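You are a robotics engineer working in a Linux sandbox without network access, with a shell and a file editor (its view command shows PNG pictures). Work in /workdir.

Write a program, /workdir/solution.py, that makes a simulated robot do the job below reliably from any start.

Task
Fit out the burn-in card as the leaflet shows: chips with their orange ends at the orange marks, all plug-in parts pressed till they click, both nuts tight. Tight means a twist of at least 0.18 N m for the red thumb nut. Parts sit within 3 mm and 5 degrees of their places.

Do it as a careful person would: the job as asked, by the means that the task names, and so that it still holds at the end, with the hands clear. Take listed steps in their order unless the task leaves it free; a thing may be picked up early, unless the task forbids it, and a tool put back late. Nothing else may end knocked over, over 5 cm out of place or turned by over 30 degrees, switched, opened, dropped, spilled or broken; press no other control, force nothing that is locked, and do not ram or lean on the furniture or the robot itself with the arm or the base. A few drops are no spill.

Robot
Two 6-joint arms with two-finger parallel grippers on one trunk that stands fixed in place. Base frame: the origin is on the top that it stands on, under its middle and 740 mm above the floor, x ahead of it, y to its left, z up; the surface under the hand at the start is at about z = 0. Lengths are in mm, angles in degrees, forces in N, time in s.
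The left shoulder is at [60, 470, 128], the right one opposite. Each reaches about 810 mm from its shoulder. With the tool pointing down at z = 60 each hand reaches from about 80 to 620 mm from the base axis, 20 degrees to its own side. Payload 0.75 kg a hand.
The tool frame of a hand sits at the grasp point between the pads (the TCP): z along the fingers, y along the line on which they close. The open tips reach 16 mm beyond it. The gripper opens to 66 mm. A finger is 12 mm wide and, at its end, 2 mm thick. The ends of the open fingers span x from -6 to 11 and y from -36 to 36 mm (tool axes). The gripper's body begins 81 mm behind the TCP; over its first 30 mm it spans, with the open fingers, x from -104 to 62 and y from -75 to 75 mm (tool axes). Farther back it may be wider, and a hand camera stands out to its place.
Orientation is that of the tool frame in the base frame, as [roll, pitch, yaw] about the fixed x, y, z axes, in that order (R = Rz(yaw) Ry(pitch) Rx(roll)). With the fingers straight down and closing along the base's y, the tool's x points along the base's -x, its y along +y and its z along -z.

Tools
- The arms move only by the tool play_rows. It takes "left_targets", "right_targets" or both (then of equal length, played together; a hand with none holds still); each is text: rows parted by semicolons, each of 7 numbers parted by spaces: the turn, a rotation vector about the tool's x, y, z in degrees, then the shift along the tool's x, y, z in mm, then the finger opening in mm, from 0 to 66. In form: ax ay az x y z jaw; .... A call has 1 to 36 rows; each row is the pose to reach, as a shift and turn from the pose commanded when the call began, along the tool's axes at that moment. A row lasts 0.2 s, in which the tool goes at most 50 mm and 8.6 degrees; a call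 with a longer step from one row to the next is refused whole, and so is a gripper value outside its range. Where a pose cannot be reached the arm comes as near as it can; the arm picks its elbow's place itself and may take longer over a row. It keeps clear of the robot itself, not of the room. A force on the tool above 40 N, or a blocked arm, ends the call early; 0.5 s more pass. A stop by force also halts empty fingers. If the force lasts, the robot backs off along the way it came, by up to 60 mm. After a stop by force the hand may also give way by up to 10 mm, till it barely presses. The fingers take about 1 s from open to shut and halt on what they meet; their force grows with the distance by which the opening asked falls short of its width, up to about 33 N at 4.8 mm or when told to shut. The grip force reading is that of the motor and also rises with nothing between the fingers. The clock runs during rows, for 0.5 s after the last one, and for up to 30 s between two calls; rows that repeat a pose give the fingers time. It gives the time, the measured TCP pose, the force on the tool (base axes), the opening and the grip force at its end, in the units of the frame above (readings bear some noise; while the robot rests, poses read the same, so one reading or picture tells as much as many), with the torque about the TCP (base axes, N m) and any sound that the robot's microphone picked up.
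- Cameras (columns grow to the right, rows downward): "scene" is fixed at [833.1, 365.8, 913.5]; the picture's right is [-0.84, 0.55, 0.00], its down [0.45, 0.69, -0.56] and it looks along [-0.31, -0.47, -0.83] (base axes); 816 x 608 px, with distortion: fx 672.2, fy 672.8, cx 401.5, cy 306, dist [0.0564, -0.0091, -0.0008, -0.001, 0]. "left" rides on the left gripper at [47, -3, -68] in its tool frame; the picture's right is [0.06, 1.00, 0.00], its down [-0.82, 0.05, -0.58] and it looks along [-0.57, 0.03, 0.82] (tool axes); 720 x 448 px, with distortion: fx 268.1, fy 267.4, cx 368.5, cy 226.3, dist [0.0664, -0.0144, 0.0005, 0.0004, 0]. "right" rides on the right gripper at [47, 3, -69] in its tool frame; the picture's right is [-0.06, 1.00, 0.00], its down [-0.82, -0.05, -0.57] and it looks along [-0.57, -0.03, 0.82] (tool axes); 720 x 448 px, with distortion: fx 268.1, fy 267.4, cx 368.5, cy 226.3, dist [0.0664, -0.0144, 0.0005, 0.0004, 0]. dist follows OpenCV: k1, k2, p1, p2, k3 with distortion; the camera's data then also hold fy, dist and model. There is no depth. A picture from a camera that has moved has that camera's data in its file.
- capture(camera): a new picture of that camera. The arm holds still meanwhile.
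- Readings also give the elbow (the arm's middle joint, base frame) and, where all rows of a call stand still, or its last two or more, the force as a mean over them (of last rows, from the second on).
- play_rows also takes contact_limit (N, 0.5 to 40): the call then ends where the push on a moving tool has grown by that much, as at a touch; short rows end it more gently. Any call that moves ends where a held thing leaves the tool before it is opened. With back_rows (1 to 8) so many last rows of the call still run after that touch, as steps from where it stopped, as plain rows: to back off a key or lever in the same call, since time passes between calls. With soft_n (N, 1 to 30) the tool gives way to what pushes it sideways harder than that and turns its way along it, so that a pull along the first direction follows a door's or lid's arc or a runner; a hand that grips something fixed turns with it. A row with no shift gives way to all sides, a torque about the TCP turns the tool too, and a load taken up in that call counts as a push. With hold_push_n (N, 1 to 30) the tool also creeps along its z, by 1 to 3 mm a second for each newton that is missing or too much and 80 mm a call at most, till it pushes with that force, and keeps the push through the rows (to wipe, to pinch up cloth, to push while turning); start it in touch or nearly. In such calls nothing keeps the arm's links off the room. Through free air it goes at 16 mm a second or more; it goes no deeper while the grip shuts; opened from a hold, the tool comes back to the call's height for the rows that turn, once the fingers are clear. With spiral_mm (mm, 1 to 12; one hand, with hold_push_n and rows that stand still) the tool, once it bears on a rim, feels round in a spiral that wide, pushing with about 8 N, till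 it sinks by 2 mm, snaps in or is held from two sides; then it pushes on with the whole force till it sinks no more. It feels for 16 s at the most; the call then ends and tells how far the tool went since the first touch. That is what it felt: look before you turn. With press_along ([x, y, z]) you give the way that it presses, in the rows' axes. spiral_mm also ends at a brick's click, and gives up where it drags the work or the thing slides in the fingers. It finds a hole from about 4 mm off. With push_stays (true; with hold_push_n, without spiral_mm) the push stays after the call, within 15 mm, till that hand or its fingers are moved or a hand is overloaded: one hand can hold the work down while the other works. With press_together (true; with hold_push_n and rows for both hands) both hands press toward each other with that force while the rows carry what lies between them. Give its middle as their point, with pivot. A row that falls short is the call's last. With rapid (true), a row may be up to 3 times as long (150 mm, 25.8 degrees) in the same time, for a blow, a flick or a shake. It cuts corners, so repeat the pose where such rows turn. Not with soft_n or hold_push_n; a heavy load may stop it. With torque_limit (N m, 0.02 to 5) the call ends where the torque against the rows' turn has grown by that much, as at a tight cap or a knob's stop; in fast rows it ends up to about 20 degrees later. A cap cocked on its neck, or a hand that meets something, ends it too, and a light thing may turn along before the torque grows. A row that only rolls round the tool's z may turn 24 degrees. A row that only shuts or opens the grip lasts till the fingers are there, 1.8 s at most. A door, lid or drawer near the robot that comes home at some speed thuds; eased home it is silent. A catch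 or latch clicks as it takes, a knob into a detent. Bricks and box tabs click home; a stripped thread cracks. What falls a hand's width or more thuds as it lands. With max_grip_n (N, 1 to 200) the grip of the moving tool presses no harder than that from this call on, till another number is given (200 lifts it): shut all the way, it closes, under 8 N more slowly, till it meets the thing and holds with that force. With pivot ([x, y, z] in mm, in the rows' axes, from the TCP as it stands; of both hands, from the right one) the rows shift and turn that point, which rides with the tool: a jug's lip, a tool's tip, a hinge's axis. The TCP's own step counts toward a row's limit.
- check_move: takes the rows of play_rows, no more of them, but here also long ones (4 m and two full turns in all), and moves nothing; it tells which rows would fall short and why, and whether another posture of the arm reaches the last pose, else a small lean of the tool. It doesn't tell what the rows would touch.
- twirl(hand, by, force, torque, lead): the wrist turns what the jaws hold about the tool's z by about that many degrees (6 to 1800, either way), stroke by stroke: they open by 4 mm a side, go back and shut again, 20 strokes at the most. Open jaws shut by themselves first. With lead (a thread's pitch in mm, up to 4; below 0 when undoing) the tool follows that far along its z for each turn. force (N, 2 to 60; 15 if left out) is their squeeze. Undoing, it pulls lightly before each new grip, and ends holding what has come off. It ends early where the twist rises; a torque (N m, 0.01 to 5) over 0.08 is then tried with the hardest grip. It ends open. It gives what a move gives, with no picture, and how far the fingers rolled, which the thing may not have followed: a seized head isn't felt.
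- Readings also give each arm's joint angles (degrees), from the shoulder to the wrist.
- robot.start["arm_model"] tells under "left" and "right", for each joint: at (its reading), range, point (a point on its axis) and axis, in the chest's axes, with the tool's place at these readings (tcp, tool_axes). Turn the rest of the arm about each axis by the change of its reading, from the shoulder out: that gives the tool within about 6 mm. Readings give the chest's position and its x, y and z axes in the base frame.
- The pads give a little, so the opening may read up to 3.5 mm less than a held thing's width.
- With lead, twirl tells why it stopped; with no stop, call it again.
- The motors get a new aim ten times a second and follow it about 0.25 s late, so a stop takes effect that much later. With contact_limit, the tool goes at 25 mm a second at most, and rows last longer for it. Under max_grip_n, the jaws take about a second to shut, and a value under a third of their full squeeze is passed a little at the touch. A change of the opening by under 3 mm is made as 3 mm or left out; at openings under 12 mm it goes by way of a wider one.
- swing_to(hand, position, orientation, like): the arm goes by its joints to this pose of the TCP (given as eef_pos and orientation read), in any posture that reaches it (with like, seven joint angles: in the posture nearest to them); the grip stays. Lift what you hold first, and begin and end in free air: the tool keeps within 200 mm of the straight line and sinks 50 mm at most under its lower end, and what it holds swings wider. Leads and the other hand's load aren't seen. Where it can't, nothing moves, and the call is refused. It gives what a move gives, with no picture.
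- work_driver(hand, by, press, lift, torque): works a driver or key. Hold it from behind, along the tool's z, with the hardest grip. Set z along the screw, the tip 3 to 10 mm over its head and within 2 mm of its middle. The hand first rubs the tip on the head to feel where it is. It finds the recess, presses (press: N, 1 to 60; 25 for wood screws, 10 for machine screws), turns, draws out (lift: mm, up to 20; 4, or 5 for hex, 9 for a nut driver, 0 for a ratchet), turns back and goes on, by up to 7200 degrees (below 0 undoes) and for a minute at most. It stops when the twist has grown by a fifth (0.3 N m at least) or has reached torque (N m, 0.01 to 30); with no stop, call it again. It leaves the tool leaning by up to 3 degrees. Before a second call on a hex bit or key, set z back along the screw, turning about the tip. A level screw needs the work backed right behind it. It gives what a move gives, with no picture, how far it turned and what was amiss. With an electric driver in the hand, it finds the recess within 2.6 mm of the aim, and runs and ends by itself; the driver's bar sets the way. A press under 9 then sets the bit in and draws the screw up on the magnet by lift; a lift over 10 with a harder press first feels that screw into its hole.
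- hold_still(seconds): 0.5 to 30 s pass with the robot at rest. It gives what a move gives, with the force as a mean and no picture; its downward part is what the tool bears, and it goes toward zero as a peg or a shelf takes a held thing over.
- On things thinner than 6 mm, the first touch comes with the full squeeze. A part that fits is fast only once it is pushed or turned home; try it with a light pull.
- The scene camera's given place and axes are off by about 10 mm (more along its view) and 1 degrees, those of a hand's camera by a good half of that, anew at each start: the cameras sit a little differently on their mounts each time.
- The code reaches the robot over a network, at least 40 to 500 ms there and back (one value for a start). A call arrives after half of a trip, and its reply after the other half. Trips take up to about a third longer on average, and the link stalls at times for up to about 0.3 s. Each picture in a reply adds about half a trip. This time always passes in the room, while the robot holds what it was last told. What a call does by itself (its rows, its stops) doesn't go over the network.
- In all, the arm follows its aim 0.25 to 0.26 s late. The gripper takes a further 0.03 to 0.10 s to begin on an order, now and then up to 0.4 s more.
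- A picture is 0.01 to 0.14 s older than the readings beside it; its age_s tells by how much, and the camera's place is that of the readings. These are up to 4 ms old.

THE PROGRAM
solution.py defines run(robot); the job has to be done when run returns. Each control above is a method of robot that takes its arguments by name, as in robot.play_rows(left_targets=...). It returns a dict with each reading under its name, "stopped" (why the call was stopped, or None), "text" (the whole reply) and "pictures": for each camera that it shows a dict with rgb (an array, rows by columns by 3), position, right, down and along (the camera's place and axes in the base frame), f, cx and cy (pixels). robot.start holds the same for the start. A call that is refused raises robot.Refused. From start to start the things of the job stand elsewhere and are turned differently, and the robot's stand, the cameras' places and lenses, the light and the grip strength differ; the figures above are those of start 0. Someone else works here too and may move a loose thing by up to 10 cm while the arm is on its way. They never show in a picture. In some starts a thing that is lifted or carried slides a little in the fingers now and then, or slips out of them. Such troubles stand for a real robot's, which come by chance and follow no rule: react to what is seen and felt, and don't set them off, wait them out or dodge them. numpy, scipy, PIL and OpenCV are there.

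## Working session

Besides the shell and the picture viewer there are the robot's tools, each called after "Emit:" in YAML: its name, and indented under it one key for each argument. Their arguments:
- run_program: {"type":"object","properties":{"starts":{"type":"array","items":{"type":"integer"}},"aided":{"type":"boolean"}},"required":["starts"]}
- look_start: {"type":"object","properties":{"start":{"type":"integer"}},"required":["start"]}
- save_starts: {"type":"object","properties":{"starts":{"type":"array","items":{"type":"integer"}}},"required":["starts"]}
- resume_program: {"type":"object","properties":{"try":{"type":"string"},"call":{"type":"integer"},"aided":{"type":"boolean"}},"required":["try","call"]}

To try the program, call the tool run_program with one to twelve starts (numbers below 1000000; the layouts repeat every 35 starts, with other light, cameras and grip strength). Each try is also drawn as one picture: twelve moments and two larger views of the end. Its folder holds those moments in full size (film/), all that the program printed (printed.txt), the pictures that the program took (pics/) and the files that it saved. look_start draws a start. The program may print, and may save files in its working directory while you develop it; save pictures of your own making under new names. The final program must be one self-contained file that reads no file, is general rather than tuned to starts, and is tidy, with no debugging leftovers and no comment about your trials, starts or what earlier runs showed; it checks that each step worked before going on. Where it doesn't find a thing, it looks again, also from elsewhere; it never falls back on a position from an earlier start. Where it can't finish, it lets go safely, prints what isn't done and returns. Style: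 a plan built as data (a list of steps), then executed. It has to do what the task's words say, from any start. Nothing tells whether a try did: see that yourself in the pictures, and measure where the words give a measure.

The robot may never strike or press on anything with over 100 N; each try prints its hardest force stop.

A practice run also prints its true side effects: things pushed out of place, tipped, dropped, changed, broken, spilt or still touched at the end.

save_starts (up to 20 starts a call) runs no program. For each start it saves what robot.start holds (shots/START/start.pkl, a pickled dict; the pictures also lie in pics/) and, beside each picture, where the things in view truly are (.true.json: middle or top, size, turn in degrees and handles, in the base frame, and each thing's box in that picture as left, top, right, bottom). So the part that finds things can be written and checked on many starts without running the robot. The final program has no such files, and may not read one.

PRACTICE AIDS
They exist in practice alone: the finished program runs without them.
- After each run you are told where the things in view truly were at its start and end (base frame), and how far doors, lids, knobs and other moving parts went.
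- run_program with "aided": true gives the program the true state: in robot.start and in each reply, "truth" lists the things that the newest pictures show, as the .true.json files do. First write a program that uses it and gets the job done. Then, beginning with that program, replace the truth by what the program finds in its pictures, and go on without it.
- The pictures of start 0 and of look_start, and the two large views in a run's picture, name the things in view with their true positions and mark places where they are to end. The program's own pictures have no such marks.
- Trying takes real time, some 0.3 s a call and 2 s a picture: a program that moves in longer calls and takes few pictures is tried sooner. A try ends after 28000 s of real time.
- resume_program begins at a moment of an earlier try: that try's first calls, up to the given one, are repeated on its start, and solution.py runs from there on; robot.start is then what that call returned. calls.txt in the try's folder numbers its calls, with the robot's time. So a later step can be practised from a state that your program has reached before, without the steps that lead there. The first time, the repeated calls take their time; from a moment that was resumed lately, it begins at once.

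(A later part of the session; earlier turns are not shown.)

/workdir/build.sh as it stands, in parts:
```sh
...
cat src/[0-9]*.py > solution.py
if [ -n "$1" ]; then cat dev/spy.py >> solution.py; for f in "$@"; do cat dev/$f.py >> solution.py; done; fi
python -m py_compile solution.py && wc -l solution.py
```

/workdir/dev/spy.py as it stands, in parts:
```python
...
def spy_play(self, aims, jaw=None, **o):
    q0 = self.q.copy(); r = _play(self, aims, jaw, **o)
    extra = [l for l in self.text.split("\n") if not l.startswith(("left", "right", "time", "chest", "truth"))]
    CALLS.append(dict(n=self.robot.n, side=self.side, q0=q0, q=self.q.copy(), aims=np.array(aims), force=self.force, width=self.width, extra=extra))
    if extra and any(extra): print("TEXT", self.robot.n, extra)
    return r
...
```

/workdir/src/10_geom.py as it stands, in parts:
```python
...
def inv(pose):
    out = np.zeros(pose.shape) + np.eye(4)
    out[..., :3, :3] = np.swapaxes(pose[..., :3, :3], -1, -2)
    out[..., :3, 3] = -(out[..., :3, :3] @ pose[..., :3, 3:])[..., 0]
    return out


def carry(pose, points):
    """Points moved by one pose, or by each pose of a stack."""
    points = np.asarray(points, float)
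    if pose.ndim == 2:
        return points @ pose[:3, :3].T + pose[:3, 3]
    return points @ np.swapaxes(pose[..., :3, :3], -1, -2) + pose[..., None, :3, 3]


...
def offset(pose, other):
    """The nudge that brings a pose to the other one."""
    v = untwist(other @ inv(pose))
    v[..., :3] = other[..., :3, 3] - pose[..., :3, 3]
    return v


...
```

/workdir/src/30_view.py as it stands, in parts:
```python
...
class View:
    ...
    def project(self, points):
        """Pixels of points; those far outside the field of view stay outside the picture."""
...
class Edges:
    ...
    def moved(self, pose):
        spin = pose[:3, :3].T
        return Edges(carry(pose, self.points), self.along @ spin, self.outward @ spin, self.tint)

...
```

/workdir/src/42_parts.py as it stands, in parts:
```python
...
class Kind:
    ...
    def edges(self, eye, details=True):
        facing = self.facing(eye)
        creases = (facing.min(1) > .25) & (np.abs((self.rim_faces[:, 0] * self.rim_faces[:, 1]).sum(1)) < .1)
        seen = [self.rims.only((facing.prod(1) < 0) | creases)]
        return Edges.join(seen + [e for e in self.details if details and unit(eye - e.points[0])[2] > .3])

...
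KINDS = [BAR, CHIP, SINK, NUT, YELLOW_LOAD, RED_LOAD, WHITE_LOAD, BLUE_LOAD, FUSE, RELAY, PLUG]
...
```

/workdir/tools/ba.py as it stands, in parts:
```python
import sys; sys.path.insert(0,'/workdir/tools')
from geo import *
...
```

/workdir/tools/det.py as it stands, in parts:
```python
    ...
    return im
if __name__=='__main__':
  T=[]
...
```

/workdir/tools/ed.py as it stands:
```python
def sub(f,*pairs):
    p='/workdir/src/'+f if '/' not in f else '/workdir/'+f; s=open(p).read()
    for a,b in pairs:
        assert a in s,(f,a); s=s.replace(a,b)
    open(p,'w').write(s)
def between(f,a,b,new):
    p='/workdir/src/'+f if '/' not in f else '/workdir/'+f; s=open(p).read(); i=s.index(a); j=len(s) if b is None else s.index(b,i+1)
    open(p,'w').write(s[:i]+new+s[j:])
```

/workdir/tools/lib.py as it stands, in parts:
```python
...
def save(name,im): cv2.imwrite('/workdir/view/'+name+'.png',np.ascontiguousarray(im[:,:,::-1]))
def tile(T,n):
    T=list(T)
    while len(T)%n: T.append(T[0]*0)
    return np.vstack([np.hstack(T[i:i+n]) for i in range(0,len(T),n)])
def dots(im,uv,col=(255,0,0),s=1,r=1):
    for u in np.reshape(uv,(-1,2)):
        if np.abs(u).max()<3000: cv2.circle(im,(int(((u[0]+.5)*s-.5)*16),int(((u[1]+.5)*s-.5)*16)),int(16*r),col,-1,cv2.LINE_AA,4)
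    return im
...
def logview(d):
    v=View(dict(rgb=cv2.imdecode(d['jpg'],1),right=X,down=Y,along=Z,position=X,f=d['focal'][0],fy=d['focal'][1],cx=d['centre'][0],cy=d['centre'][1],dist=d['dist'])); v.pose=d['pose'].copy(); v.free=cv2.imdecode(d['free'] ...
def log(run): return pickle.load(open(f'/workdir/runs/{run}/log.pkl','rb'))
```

Emit:
run_program:
  starts: [0,19]
  aided: true

```text
start 0: the program ran to its end; ended at 482 s after 258 calls; force stops 1, the hardest at 42 N; side effects: none; picture: runs/010_start0/film.png
truly, at the start (base frame, mm): burn-in card middle [475.0, -170.0, 46.0], turned 90.0 degrees; heat sink middle [517.0, -514.0, 22.0], turned -102.0 degrees; heat sink middle [612.0, -567.0, 22.0], turned -171.0 degrees; heat sink middle [643.0, -434.0, 25.0], turned 76.0 degrees; heat sink middle [496.0, -366.0, 22.0], turned -97.0 degrees; clamp bar middle [380.0, 140.0, 21.0], turned 90.0 degrees; chip carrier middle [430.0, -514.0, 16.0], turned 126.0 degrees; chip carrier middle [608.0, -504.0, 16.0], turned 175.0 degrees; chip carrier middle [558.0, -456.0, 16.0], turned -65.0 degrees; chip carrier middle [590.0, -375.0, 16.0], turned -26.0 degrees; yellow load module middle [410.0, -445.0, 22.0], turned 90.0 degrees; red load module middle [376.0, -506.0, 17.0], turned -20.0 degrees; white load module middle [288.0, -483.0, 9.0], turned -158.0 degrees; blue load module middle [290.0, -403.0, 9.0], turned 105.0 degrees; orange fuse holder middle [451.0, 219.0, 15.0], turned 166.0 degrees; orange fuse holder middle [435.0, 119.0, 15.0], turned -63.0 degrees
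truly, at the end (base frame, mm): burn-in card middle [475.0, -170.0, 46.0], turned 90.0 degrees; heat sink middle [517.0, -514.0, 22.0], turned -102.0 degrees; heat sink middle [612.0, -567.0, 22.0], turned -171.0 degrees; heat sink middle [643.0, -434.0, 25.0], turned 76.0 degrees; heat sink middle [496.0, -366.0, 22.0], turned -97.0 degrees; clamp bar middle [380.0, 140.0, 21.0], turned 90.0 degrees; chip carrier middle [430.0, -514.0, 16.0], turned 126.0 degrees; chip carrier middle [608.0, -504.0, 16.0], turned 175.0 degrees; chip carrier middle [558.0, -456.0, 16.0], turned -65.0 degrees; chip carrier middle [420.0, -195.0, 34.0], turned 90.0 degrees; yellow load module middle [483.0, -245.0, 39.0], turned 90.0 degrees; red load module middle [483.0, -191.0, 39.0], turned -90.0 degrees; white load module middle [288.0, -483.0, 9.0], turned -158.0 degrees; blue load module middle [290.0, -403.0, 9.0], turned 105.0 degrees; orange fuse holder middle [493.0, 59.0, 15.0], turned 91.0 degrees; orange fuse holder middle [435.0, 119.0, 15.0], turned -63.0 degrees
tops so far: 1, the hardest at 42 N']
TEXT 201 ['stops so far: 1, the hardest at 42 N']
   after [-1.4 -0.6 -0.5  1.5  3.6 -0.4]
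TEXT 203 ['stops so far: 1, the hardest at 42 N']
TEXT 205 ['stops so far: 1, the hardest at 42 N']
TEXT 206 ['stops so far: 1, the hardest at 42 N']
TEXT 208 ['stops so far: 1, the hardest at 42 N']
fuse holder F1 [449.5 221.5  14.3] [ 1.  -0.3  0. ] left 24.0 30>60 c2.8 False 366.6 209
TEXT 210 ['stops so far: 1, the hardest at 42 N']
TEXT 212 ['stops so far: 1, the hardest at 42 N']
TEXT 213 ['stops so far: 1, the hardest at 42 N']
TEXT 214 ['stops so far: 1, the hardest at 42 N']
TEXT 215 ['stops so far: 1, the hardest at 42 N']
TEXT 216 ['stops so far: 1, the hardest at 42 N']
MISHAP the fingers did not close on the fuse holder as they should 216
TEXT 217 ['stops so far: 1, the hardest at 42 N']
TEXT 218 ['stops so far: 1, the hardest at 42 N']
TEXT 220 ['stops so far: 1, the hardest at 42 N']
fuse holder F1 [447.3 209.3  14.3] [ 1.  -0.3  0. ] left 24.0 15>15 c3.3 False 399.9 221
TEXT 222 ['stops so far: 1, the hardest at 42 N']
TEXT 224 ['stops so far: 1, the hardest at 42 N']
TEXT 225 ['stops so far: 1, the hardest at 42 N']
TEXT 226 ['stops so far: 1, the hardest at 42 N']
TEXT 227 ['stops so far: 1, the hardest at 42 N']
TEXT 228 ['stops so far: 1, the hardest at 42 N']
   width 24.8
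TEXT 229 ['stops so far: 1, the hardest at 42 N']
TEXT 231 ['stops so far: 1, the hardest at 42 N']
TEXT 232 ['stops so far: 1, the hardest at 42 N']
TEXT 233 ['stops so far: 1, the hardest at 42 N']
TEXT 234 ['stops so far: 1, the hardest at 42 N']
TEXT 235 ['stops so far: 1, the hardest at 42 N']
TEXT 236 ['stops so far: 1, the hardest at 42 N']
TEXT 237 ['stops so far: 1, the hardest at 42 N']
TEXT 238 ['stops so far: 1, the hardest at 42 N']
TEXT 240 ['stops so far: 1, the hardest at 42 N']
MISHAP a part is not where it was 241
TEXT 242 ['stops so far: 1, the hardest at 42 N']
TEXT 243 ['stops so far: 1, the hardest at 42 N']
TEXT 245 ['stops so far: 1, the hardest at 42 N']
TEXT 247 ['stops so far: 1, the hardest at 42 N']
TEXT 249 ['stops so far: 1, the hardest at 42 N']
TEXT 251 ['stops so far: 1, the hardest at 42 N']
TEXT 253 ['stops so far: 1, the hardest at 42 N']
TEXT 255 ['stops so far: 1, the hardest at 42 N']
MISHAP the top of the fuse holder is not to be made out 256
TEXT 257 ['stops so far: 1, the hardest at 42 N']
TEXT 258 ['stops so far: 1, the hardest at 42 N']
calls 258 sim 481.7 real 523.8398883342743 cpu 44.830226317

start 19: the program ran to its end; ended at 454 s after 257 calls; force stops 0; side effects: none; picture: runs/010_start19/film.png
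truly, at the start (base frame, mm): burn-in card middle [425.0, -20.0, 46.0], turned 90.0 degrees; heat sink middle [338.0, -475.0, 21.0], turned 162.0 degrees; heat sink middle [600.0, -452.0, 21.0], turned 65.0 degrees; heat sink middle [410.0, -360.0, 22.0], turned -87.0 degrees; heat sink middle [472.0, -201.0, 24.0], turned 152.0 degrees; clamp bar middle [330.0, 290.0, 21.0], turned 90.0 degrees; chip carrier middle [498.0, -359.0, 16.0], turned 92.0 degrees; chip carrier middle [557.0, -354.0, 16.0], turned -55.0 degrees; chip carrier middle [439.0, -437.0, 16.0], turned -173.0 degrees; chip carrier middle [560.0, -254.0, 16.0], turned 42.0 degrees; yellow load module middle [264.0, -335.0, 9.0], turned -138.0 degrees; red load module middle [359.0, -378.0, 17.0], turned -38.0 degrees; white load module middle [351.0, -305.0, 17.0], turned -102.0 degrees; blue load module middle [198.0, -294.0, 9.0], turned 89.0 degrees; orange fuse holder middle [603.0, 469.0, 7.0], turned -159.0 degrees; orange fuse holder middle [381.0, 219.0, 15.0], turned -9.0 degrees
truly, at the end (base frame, mm): burn-in card middle [425.0, -20.0, 46.0], turned 90.0 degrees; heat sink middle [370.0, -50.0, 49.0], turned -93.0 degrees; heat sink middle [600.0, -452.0, 21.0], turned 65.0 degrees; heat sink middle [410.0, -360.0, 22.0], turned -87.0 degrees; heat sink middle [472.0, -201.0, 24.0], turned 152.0 degrees; clamp bar middle [330.0, 290.0, 21.0], turned 90.0 degrees; chip carrier middle [498.0, -359.0, 16.0], turned 92.0 degrees; chip carrier middle [557.0, -354.0, 16.0], turned -55.0 degrees; chip carrier middle [439.0, -437.0, 16.0], turned -173.0 degrees; yellow load module middle [184.0, -359.0, 9.0], turned -152.0 degrees; red load module middle [433.0, -41.0, 39.0], turned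 -90.0 degrees; white load module middle [351.0, -305.0, 17.0], turned -100.0 degrees; blue load module middle [198.0, -294.0, 9.0], turned 89.0 degrees; orange fuse holder middle [553.0, 356.0, 15.0], turned -90.0 degrees; orange fuse holder middle [214.0, 359.0, 12.0], turned -31.0 degrees; black shorting plug middle [519.0, 306.0, 15.0], turned -57.0 degrees
1]}
   width 32.8
   line up [ -0.8   2.9 -20. ] [ 2.7  0.6 -0.3]
   line up [-1.5  0.4  0.2] [-0.   0.   0.1]
   line up [1.9 1.9 1.8] [ 4.6 -0.3 -0. ]
   line up [ 0.2  1.  -0.7] [-1.4  0.1  0.2]
   down [0.5 0.5 6. ] [ 4.3  3.7 13.8]
   F 3 [0.7 0.4 6. ] [ 4.8  7.  11.2]
   F 6 [0.7 0.3 5.8] [-4.1 -3.6  9.3]
   F 10 [0.9 0.2 5.4] [ 0.5  4.2 15.5]
   seen [ 0.1  6.3  5.4  7.4 -0.3  0.3]
   after [-2.4 -4.2  2.9 -4.7  1.5  0.4]
heat sink U2 [ 349.3 -519.5   21.2] [ 0.  -0.3  1. ] right 44.0 17>0 c0.1 True 187.6 106
   width 42.8
   line up [  0.4  -1.4 -20. ] [ 0.3 -0.6  0.1]
   line up [ 0.4  0.  -0.4] [ 0.2 -0.2 -0. ]
   down [-0.1  1.8  3.1] [10.6 12.4  5.9]
   F 3 [ 0.3 -0.1  3.4] [-4.6 -3.9  6.2]
   F 6 [ 0.3 -0.2  3.3] [-1.6 -1.  11.2]
   F 10 [ 0.4 -1.4  0.3] [-5.3 -5.  10.3]
   seen [ 0.5 -2.4  4.1 -6.3 -0.5 -0.4]
   after [ 0.  -2.4 -3.3  4.  -2.8 -0.2]
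MISHAP a part is not where it was 131
yellow load module R1 [ 270.6 -380.     8.8] [ 0.7  0.7 -0. ] right 28.0 45>45 c1.4 True 227.6 136
MISHAP a part is not where it was 138
yellow load module R1 [ 191.  -405.7    8.8] [ 0.7  0.7 -0. ] right 28.0 0>0 c2.1 False 245.9 147
MISHAP there is no clear way for the right arm 147
yellow load module R1 [ 193.  -405.4    8.8] [ 0.7  0.7 -0. ] right 28.0 0>0 c2.1 False 253.1 150
MISHAP there is no clear way for the right arm 150
red load module R2 [ 369.8 -423.8   16.8] [-0.9  0.5 -0. ] right 28.0 60>30 c1.6 True 259.3 153
   width 26.6
   line up [  3.   -2.3 -20.8] [-7.7 -0.4 -0.3]
   line up [ 1.7 -1.6  0.2] [-1.8 -0.5 -0. ]
   line up [1.3 1.9 1.1] [ 2.2 -0.3  0.8]
   line up [1.3 1.1 1.2] [ 0.2  0.2 -0.1]
   down [1.5 1.6 8. ] [ 4.2  1.8 15.2]
   F 3 [1.2 0.5 8.4] [1.8 4.3 8.2]
   F 6 [1.  0.5 8.1] [-5.8 -0.5  9.4]
   F 10 [1.1 0.5 8.1] [ 9.  11.9 14.2]
   F 15 [1.2 0.5 7.9] [ 4.4 12.  18.4]
   F 20 [1.7 0.6 7.4] [ 5.5 15.5 26.3]
   F 25 [2.3 0.3 6.8] [ 7.8 18.6 30.3]
   seen [-0.3  1.5  6.6 -1.5 -5.   2.2]
   after [-0.5 -1.6 -3.2  2.   3.1  0.5]
fuse holder F1 [597.5 430.8   6.3] [ 0.9  0.4 -0. ] left 26.0 0>0 c3.7 False 327.3 206
   width 22.7
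fuse holder F1 [379.7 176.6  14.3] [-1.   0.2  0. ] left 24.0 45>45 c3.1 False 370.2 225
MISHAP a part is not where it was 227
fuse holder F1 [545.5 317.8  18.6] [-0.  1. -0.] left 24.0 60>30 c1.8 False 391.9 232
MISHAP a part is not where it was 234
fuse holder F1 [379.6 173.8  14.3] [-1.   0.1 -0. ] left 24.0 45>45 c3.1 False 416.8 241
   width 24.8
calls 257 sim 453.8 real 521.0588381290436 cpu 69.622448301
```

```bash
cd /workdir && tail -5 /tmp/mon.txt; grep -v "stops so far" runs/010_start0/printed.txt | cut -c1-220 | head -80; grep -v "stops so far" runs/010_start19/printed.txt | cut -c1-220 | head -12
```

```text
    give.flush()
  VmRSS:	   16400 kB
2 3266 vm
missing [] 123.5
chip U2 [ 580.8 -371.2   14. ] [0. 0. 1.] right 34.0 0>0 c0.6 True 139.7 63
NEWKEYS 71 play_rows {'right_mean force': [-7.35, -1.37, 2.13], 'left_mean force': [3.28, 1.46, 1.83]}
   width 32.8
   line up [  0.1  -3.  -25.9] [-0.9  0.3  0. ]
   line up [0.5 0.1 0.7] [ 0.1 -0.3 -0. ]
   down [0.  0.5 2.2] [3.1 3.5 9.7]
   F 3 [0.1 0.6 2.1] [-0.9 -0.9  8.8]
   F 6 [0.  0.6 2. ] [ 6.5  5.9 14.8]
   F 10 [-0.   0.7  1.9] [ 5.   3.8 18.9]
   seen [ 0.3  0.5  1.9  1.4 -0.2  0.2]
   after False
heat sink U2 [ 486.1 -361.7   34.6] [-0.1 -1.   0. ] right 36.0 60>30 c0.9 True 180.3 92
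MISHAP a part is not where it was 94
MISHAP a part is not where it was 99
heat sink U2 [ 507.  -510.1   36.8] [ 0.2  1.  -0. ] right 36.0 60>30 c0.9 True 199.5 104
MISHAP a part is not where it was 106
heat sink U2 [ 633.7 -430.7   36.3] [-0.2 -1.  -0. ] right 36.0 45>45 c1.8 False 216.2 111
MISHAP a part is not where it was 113
yellow load module R1 [ 399.  -439.7   21.8] [0. 0. 1.] right 28.0 0>0 c0.0 True 234.1 118
   width 26.7
   line up [  1.5  -0.9 -21.1] [ 0.1 -0.4 -0.4]
   line up [0.  0.3 0.6] [ 3.2 -0.3  0.4]
   line up [-0.1  0.9  0.6] [1.2 0.2 0.2]
   line up [-1.  -1.4 -2.6] [-4.8  0.4 -0. ]
   down [-0.3  0.   7.1] [-5.  -2.9 15.4]
   F 3 [-0.4  0.   7.1] [-0.4  0.2 10. ]
   F 6 [-0.4  0.1  7. ] [ 2.6  2.7 13.4]
   F 10 [-0.4  0.2  6.3] [-7.4 -3.1 14. ]
   F 15 [-0.4  0.3  5.9] [-3.4 -1.6 20.3]
   F 20 [-0.3  0.3  5.2] [ 6.5  4.  26.9]
NEWKEYS 154 play_rows {'heard': 'snap'}
TEXT 154 ['heard: snap']
   F 25 [-0.5  0.1  1.9] [-1.2  0.  25.8]
   seen [ 1.   2.2 -1.5 -2.4  0.1 -0.1]
   after [-0.9 -0.8  3.6  1.   3.8  0.7]
red load module R2 [ 366.9 -499.4   16.8] [-0.8  0.5 -0. ] right 28.0 60>30 c1.3 True 290.6 161
   width 26.7
   line up [  0.1  -3.7 -23.8] [-10.8   0.4  -0.1]
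   line up [-0.1 -1.5  4.6] [-4.   0.  -0.1]
   line up [-0.6  1.2 -3.4] [ 4.4 -0.1 -0.3]
   line up [-0.2  0.6  0.1] [ 0.7 -0.5  0.2]
   down [ 0.4 -0.1  9. ] [ 1.1 -2.1 18.6]
   F 3 [ 0.3 -0.1  9. ] [ 0.7  2.2 10. ]
   F 6 [0.  0.2 8.9] [ 4.2  4.1 13.2]
   F 10 [-0.1  0.3  8.8] [-5.4  2.9 14.1]
   F 15 [0.1 0.2 8.3] [ 4.4  7.8 22.6]
   F 20 [0.3 0.4 7.7] [ 5.9  9.1 29.5]
STOP 197 play_rows stopped in row 4 (right hand): the force on the tool passed its limit at 42 N (the readings are from after the stop); the commanded pose is now the measured one
   F 25 [0.5 0.1 7.5] [-4.  -1.2 -2. ]
   seen [ 0.3  1.9  7.  -1.5 -2.9  1.9]
   after [-1.4 -0.6 -0.5  1.5  3.6 -0.4]
fuse holder F1 [449.5 221.5  14.3] [ 1.  -0.3  0. ] left 24.0 30>60 c2.8 False 366.6 209
MISHAP the fingers did not close on the fuse holder as they should 216
fuse holder F1 [447.3 209.3  14.3] [ 1.  -0.3  0. ] left 24.0 15>15 c3.3 False 399.9 221
   width 24.8
MISHAP a part is not where it was 241
MISHAP the top of the fuse holder is not to be made out 256
calls 258 sim 481.7 real 523.8398883342743 cpu 44.830226317
2 3274 vm
missing [] 121.3
chip U2 [ 567.9 -294.7   14. ] [-0.  0.  1.] right 34.0 0>0 c0.6 True 142.0 63
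NEWKEYS 68 play_rows {'right_mean force': [0.6, 0.16, 5.58], 'left_mean force': [4.53, 1.59, 3.1]}
   width 32.8
   line up [ -0.8   2.9 -20. ] [ 2.7  0.6 -0.3]
   line up [-1.5  0.4  0.2] [-0.   0.   0.1]
   line up [1.9 1.9 1.8] [ 4.6 -0.3 -0. ]
   line up [ 0.2  1.  -0.7] [-1.4  0.1  0.2]
   down [0.5 0.5 6. ] [ 4.3  3.7 13.8]
   F 3 [0.7 0.4 6. ] [ 4.8  7.  11.2]
   F 6 [0.7 0.3 5.8] [-4.1 -3.6  9.3]
```

View /workdir/runs/010_start0/film.png

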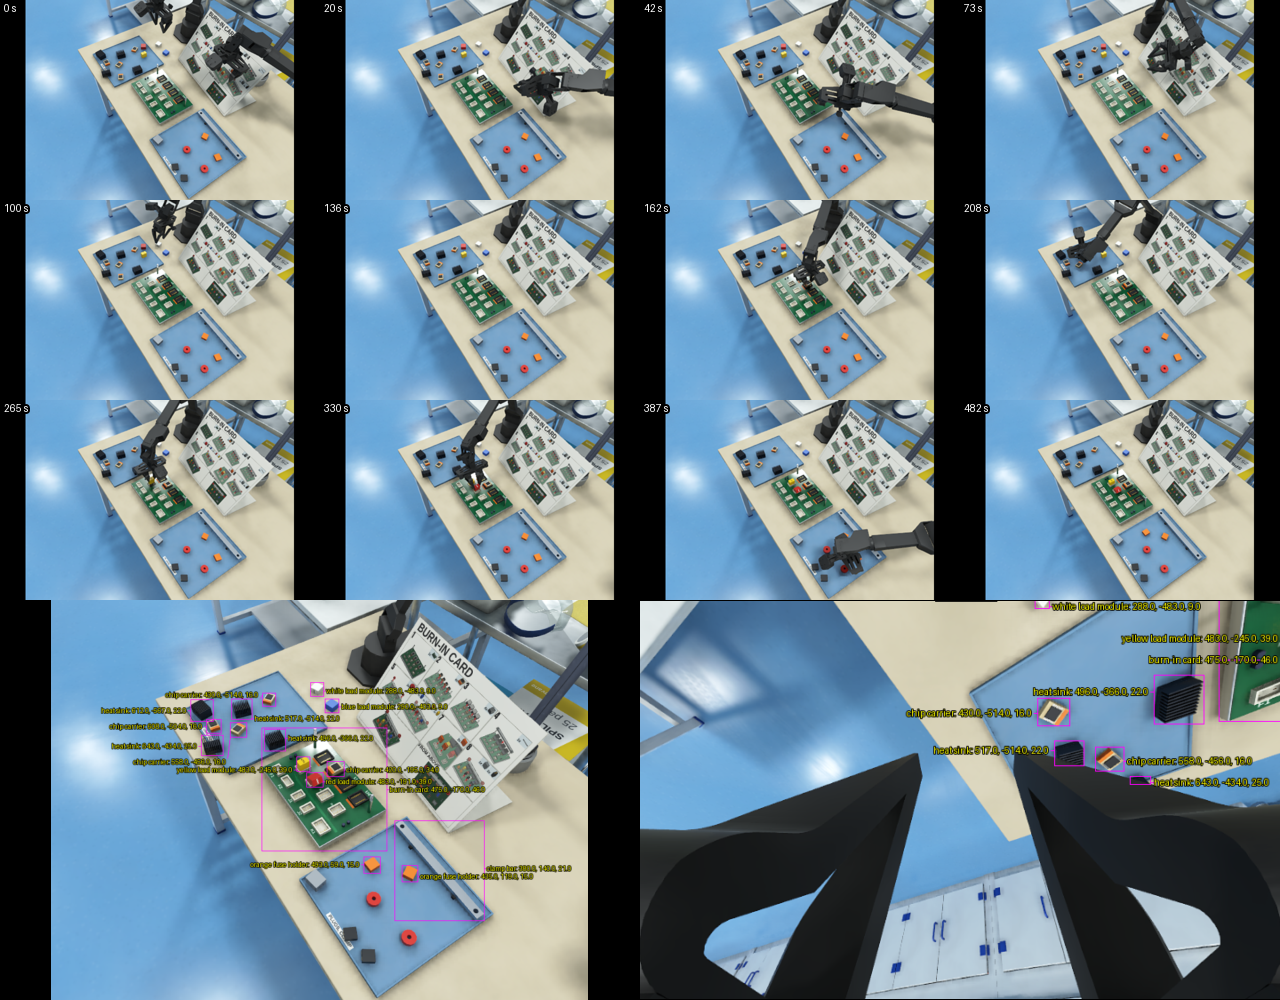

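```bash
cd /workdir
python - <<'EOF'
import sys; sys.path.insert(0,'/workdir/tools')
from ed import *
sub('dev/spy.py',('"chest", "truth"))]','"chest", "truth", "stops so far"))]'))
EOF
cat > tools/ov.py <<'EOF'
from lib import *
K={k.name:k for k in KINDS}
def over(im,v,kind,pose,col,s,o):
    e=kind.edges(carry(inv(pose),v.eye)).moved(pose); dots(im,v.project(e.points)-o,col,s,1.)
def crop(v,c,w=200,h=160,s=2):
    o=np.array([int(np.clip(c[0]-w/2,0,720-w)),int(np.clip(c[1]-h/2,0,448-h))])
    return cv2.resize(v.rgb[o[1]:o[1]+h,o[0]:o[0]+w],None,fx=s,fy=s,interpolation=cv2.INTER_CUBIC),o
def text(im,t): cv2.putText(im,str(t),(3,14),0,.5,(255,0,255),1,cv2.LINE_AA); return im
if __name__=='__main__':
    L=log(sys.argv[1]); T=[]
    for i,d in enumerate(L):
        if d['tag']=='hold':
            dv=[x for x in L[:i] if x['tag']=='view'][-1]; v=logview(dv); k=K[d['kind']]
            im,o=crop(v,v.project((d['tool']@d['hold'])[:3,3]),220,200,1.5); over(im,v,k,d['tool']@d['hold'],(0,255,0),1.5,o)
            T.append(text(im,'%d %s'%(dv['n'],d['hits']))); print(dv['n'],d['kind'],offset(d['was'],d['hold']),d['hits'],[(x['hits'],x['seen']) for x in L[i+1:i+2] if x['tag']=='cardfit'])
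    save('a',tile(T[:16],4))
EOF
cd tools; python ov.py 010_start0
```

```text
74 chip [-0.38  0.07  0.64 -0.15 -0.57  0.08] [(40, 46), (14, 39)] [(127, 137)]
81 chip [ 0.1   0.02 -0.4   0.01  0.16 -0.12] [(42, 46), (26, 46)] [(95, 112)]
86 chip [-0.27 -0.01  0.28 -0.06 -0.91  0.12] [(36, 46), (27, 41)] [(83, 104)]
130 yellow load module [-0.32  0.07  0.27 -0.02 -0.35  0.01] [(21, 24), (21, 24)] [(134, 151)]
135 yellow load module [-0.83  0.08  1.25  0.03  3.5   0.06] [(18, 23), (18, 23)] [(129, 148)]
139 yellow load module [-0.52  0.14  0.9   0.03  1.25  0.07] [(18, 23), (18, 23)] [(129, 150)]
145 yellow load module [ 1.39 -0.15 -2.   -0.06 -4.44 -0.07] [(22, 24), (22, 24)] [(123, 146)]
147 yellow load module [ 0.26 -0.25  0.21  0.    6.6  -0.06] [(18, 23), (18, 23)] []
155 yellow load module [-2.8  -0.7   3.   -0.03 -3.91  0.09] [(18, 24), (22, 23)] [(123, 141)]
169 red load module [ 2.55  0.54 -2.13  0.09 10.78 -0.08] [(13, 14), (25, 26)] [(107, 123)]
176 red load module [-0.79  0.03  3.28 -0.1   4.06 -0.2 ] [(19, 24), (20, 24)] [(70, 88)]
183 red load module [ 0.37  0.05 -2.12 -0.04 -4.29  0.03] [(20, 26), (15, 16)] [(71, 88)]
190 red load module [ 0.09  0.02 -0.36 -0.01 -0.71  0.18] [(22, 25), (13, 14)] [(74, 89)]
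198 red load module [ 0.4  -0.21  0.52 -0.05  2.66  0.91] [(12, 14), (21, 26)] [(68, 86)]
230 fuse holder [ 0.58  0.09  1.31  0.08 -2.94  0.07] [(13, 20), (10, 17)] []
```

View /workdir/view/a.png

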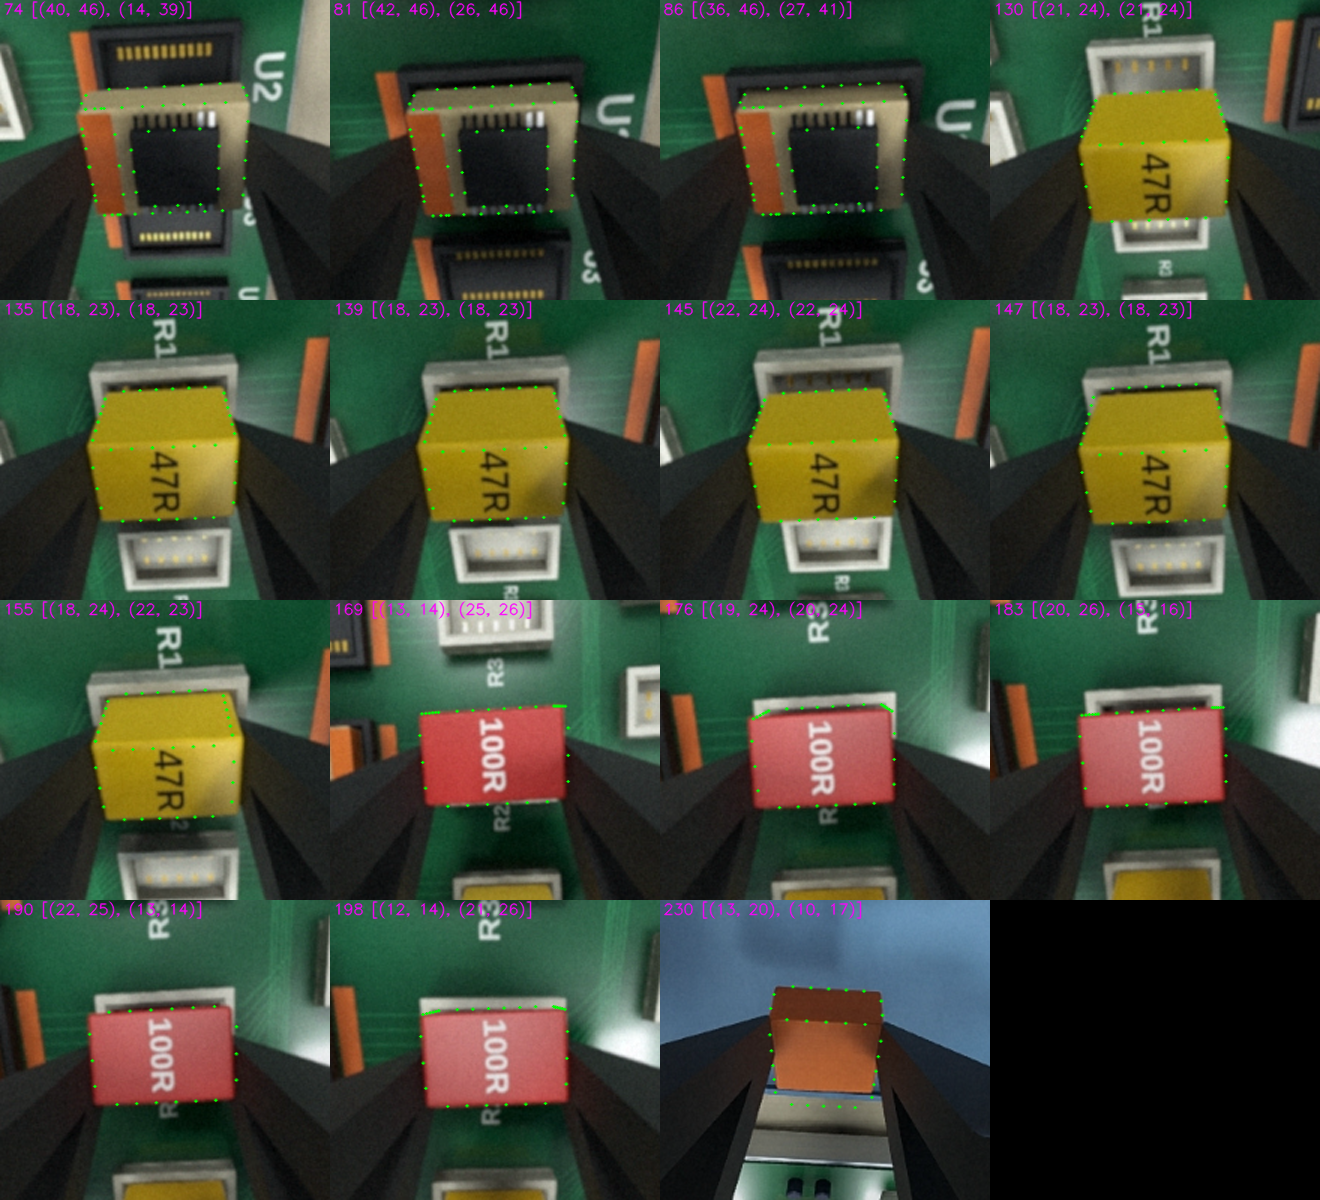

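```bash
cd /workdir/tools; cat > ov2.py <<'EOF'
from ov import *
T=[]
for run in sys.argv[1:]:
  L=log(run)
  for d in L:
    if d['tag']=='view' and d['who']=='run' and not d['held']:
        v=logview(d); n,p,_=d['parts'][-1]; im,o=crop(v,v.project(p[:3,3]),160,130,2.5); T.append(text(im,d['n']))
        print(d['n'],[(t['name'],t['centre'],t['tilt'],t['foot_top_z']) for t in d['truth'] if t['centre'][2]>28 and 'card' not in t['name']])
save('a',tile(T,3))
EOF
python ov2.py 010_start0 010_start19
```

```text
90 [('chip carrier', [420.0, -195.0, 34.0], 0, [26.0, 41.0])]
159 [('chip carrier', [420.0, -195.0, 34.0], 0, [26.0, 41.0]), ('yellow load module', [483.0, -245.0, 39.0], 0, [25.0, 53.0])]
202 [('chip carrier', [420.0, -195.0, 34.0], 0, [26.0, 41.0]), ('yellow load module', [483.0, -245.0, 39.0], 0, [25.0, 53.0]), ('red load module', [483.0, -191.0, 39.0], 63, [24.0, 53.0])]
102 [('chip carrier', [370.0, -40.0, 35.0], 15, [24.0, 46.0])]
129 [('heat sink', [370.0, -50.0, 49.0], 22, [30.0, 69.0]), ('chip carrier', [370.0, -40.0, 35.0], 14, [24.0, 45.0])]
199 [('heat sink', [370.0, -50.0, 49.0], 22, [30.0, 69.0]), ('chip carrier', [370.0, -41.0, 35.0], 14, [24.0, 45.0]), ('red load module', [433.0, -41.0, 39.0], 64, [24.0, 53.0])]
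```

View /workdir/view/a.png

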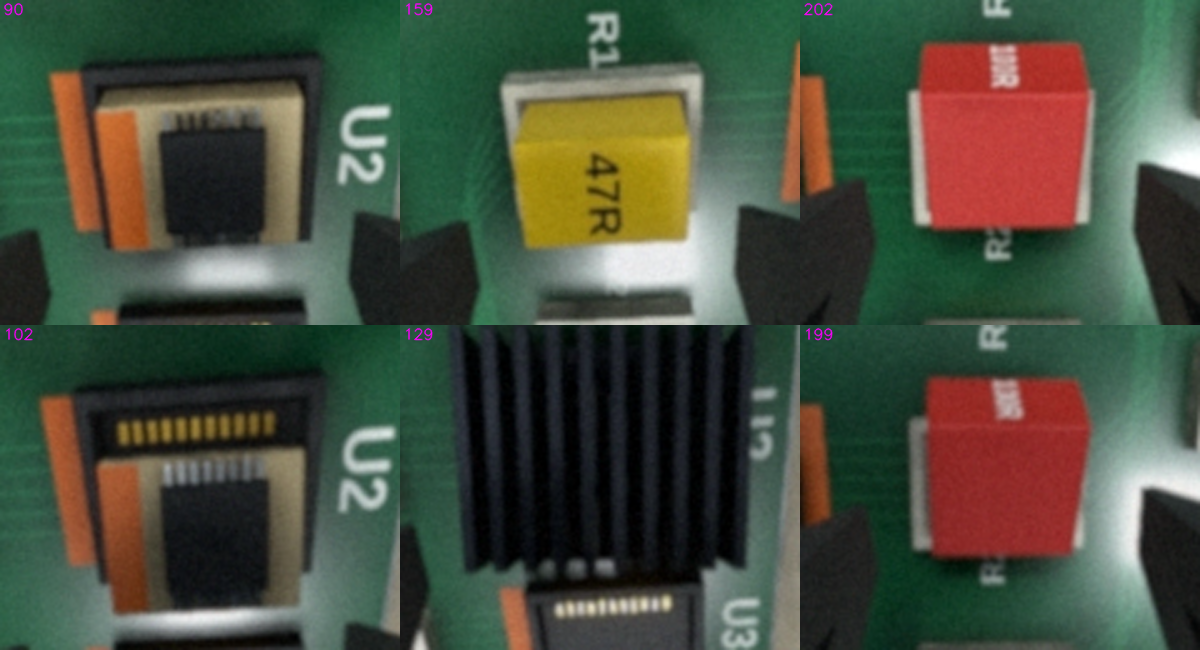

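```bash
cd /workdir/tools; cat > ov3.py <<'EOF'
from ov import *
T=[]
run=sys.argv[1]; ns=[int(a) for a in sys.argv[2:]]
L=log(run)
for d in L:
    if d['tag']=='view' and d['n'] in ns:
        v=logview(d); im,o=crop(v,(365,150),260,220,1.3)
        for n,p,_ in d['parts']: over(im,v,K[n],p,(0,255,0),1.3,o)
        T.append(text(im,'%d %s'%(d['n'],d['who2'])))
save('a',tile(T,4))
EOF
python - <<'EOF'
from lib import *
for run in ('010_start0','010_start19'):
    L=log(run); print([(d['n'],d['who2'][:4]) if d['tag']=='view' else '' for d in L if d['tag']=='view' and d['n']>56 and d['who']=='look_at'])
    for d in L:
        if d['tag']=='label': print(d['kind'][:6],d['sharpness'],d['contrast'])
EOF
python ov3.py 010_start0 92 94 99 104 106 111 113 206 207 209 219 221 241 246 248 250 252 254 256
```

```text
[(58, 'surv'), (60, 'surv'), (63, 'insp'), (92, 'insp'), (97, 'sear'), (99, 'insp'), (102, 'sear'), (104, 'insp'), (109, 'sear'), (111, 'insp'), (116, 'sear'), (118, 'insp'), (161, 'insp'), (207, 'insp'), (209, 'insp'), (219, 'insp'), (221, 'insp'), (239, 'insp'), (241, 'insp'), (244, 'sear'), (246, 'insp'), (248, 'insp'), (250, 'insp'), (252, 'insp'), (254, 'insp'), (256, 'insp')]
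yellow [1.47 0.   1.19 0.  ] [ 0.14  0.   -0.    0.  ]
red lo [0.   1.12 0.   0.83] [ 0.   -0.02  0.    0.49]
fuse h [1.03 0.   0.   0.95] [0.06 0.   0.   0.05]
fuse h [1.03 0.85 0.9  0.95] [ 0.06 -0.04  0.1   0.05]
fuse h [1.02 0.   0.   0.89] [0.04 0.   0.   0.05]
fuse h [1.02 0.81 0.84 0.89] [ 0.04 -0.05  0.11  0.05]
fuse h [0.   1.27 0.   0.53] [ 0.   -0.13  0.   -0.1 ]
fuse h [0.   0.99 1.06 0.  ] [ 0.   -0.07 -0.12  0.  ]
fuse h [0.   0.99 1.06 1.38] [ 0.   -0.07 -0.12 -0.08]
fuse h [0.86 0.99 1.06 1.38] [-0.14 -0.07 -0.12 -0.08]
fuse h [0.86 0.99 1.06 1.38] [-0.14 -0.07 -0.12 -0.08]
fuse h [0.86 0.99 1.06 1.38] [-0.14 -0.07 -0.12 -0.08]
fuse h [0.86 1.17 1.06 1.38] [-0.14 -0.09 -0.12 -0.08]
[(58, 'surv'), (60, 'surv'), (63, 'insp'), (104, 'insp'), (106, 'insp'), (131, 'insp'), (134, 'sear'), (136, 'insp'), (141, 'sear'), (145, 'sear'), (147, 'insp'), (150, 'insp'), (153, 'insp'), (202, 'insp'), (204, 'insp'), (206, 'insp'), (223, 'insp'), (225, 'insp'), (230, 'sear'), (232, 'insp'), (237, 'sear'), (239, 'insp'), (241, 'insp')]
yellow [0.99 0.   0.   1.1 ] [-0.01  0.    0.    0.17]
yellow [1.01 0.   0.   1.06] [-0.    0.    0.    0.17]
red lo [0.   0.94 0.   1.09] [ 0.    0.45  0.   -0.04]
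fuse h [0.   1.02 1.13 0.  ] [0.   0.07 0.05 0.  ]
fuse h [1.55 1.02 1.13 0.  ] [-0.11  0.07  0.05  0.  ]
fuse h [1.55 1.02 1.13 0.86] [-0.11  0.07  0.05  0.11]
fuse h [1.18 0.   0.99 0.  ] [-0.1   0.   -0.01  0.  ]
fuse h [1.18 0.9  0.99 0.8 ] [-0.1   0.04 -0.01  0.09]
fuse h [1.18 0.   0.94 0.  ] [-0.11  0.    0.05  0.  ]
fuse h [1.18 0.92 0.94 0.75] [-0.11  0.06  0.05  0.1 ]
```

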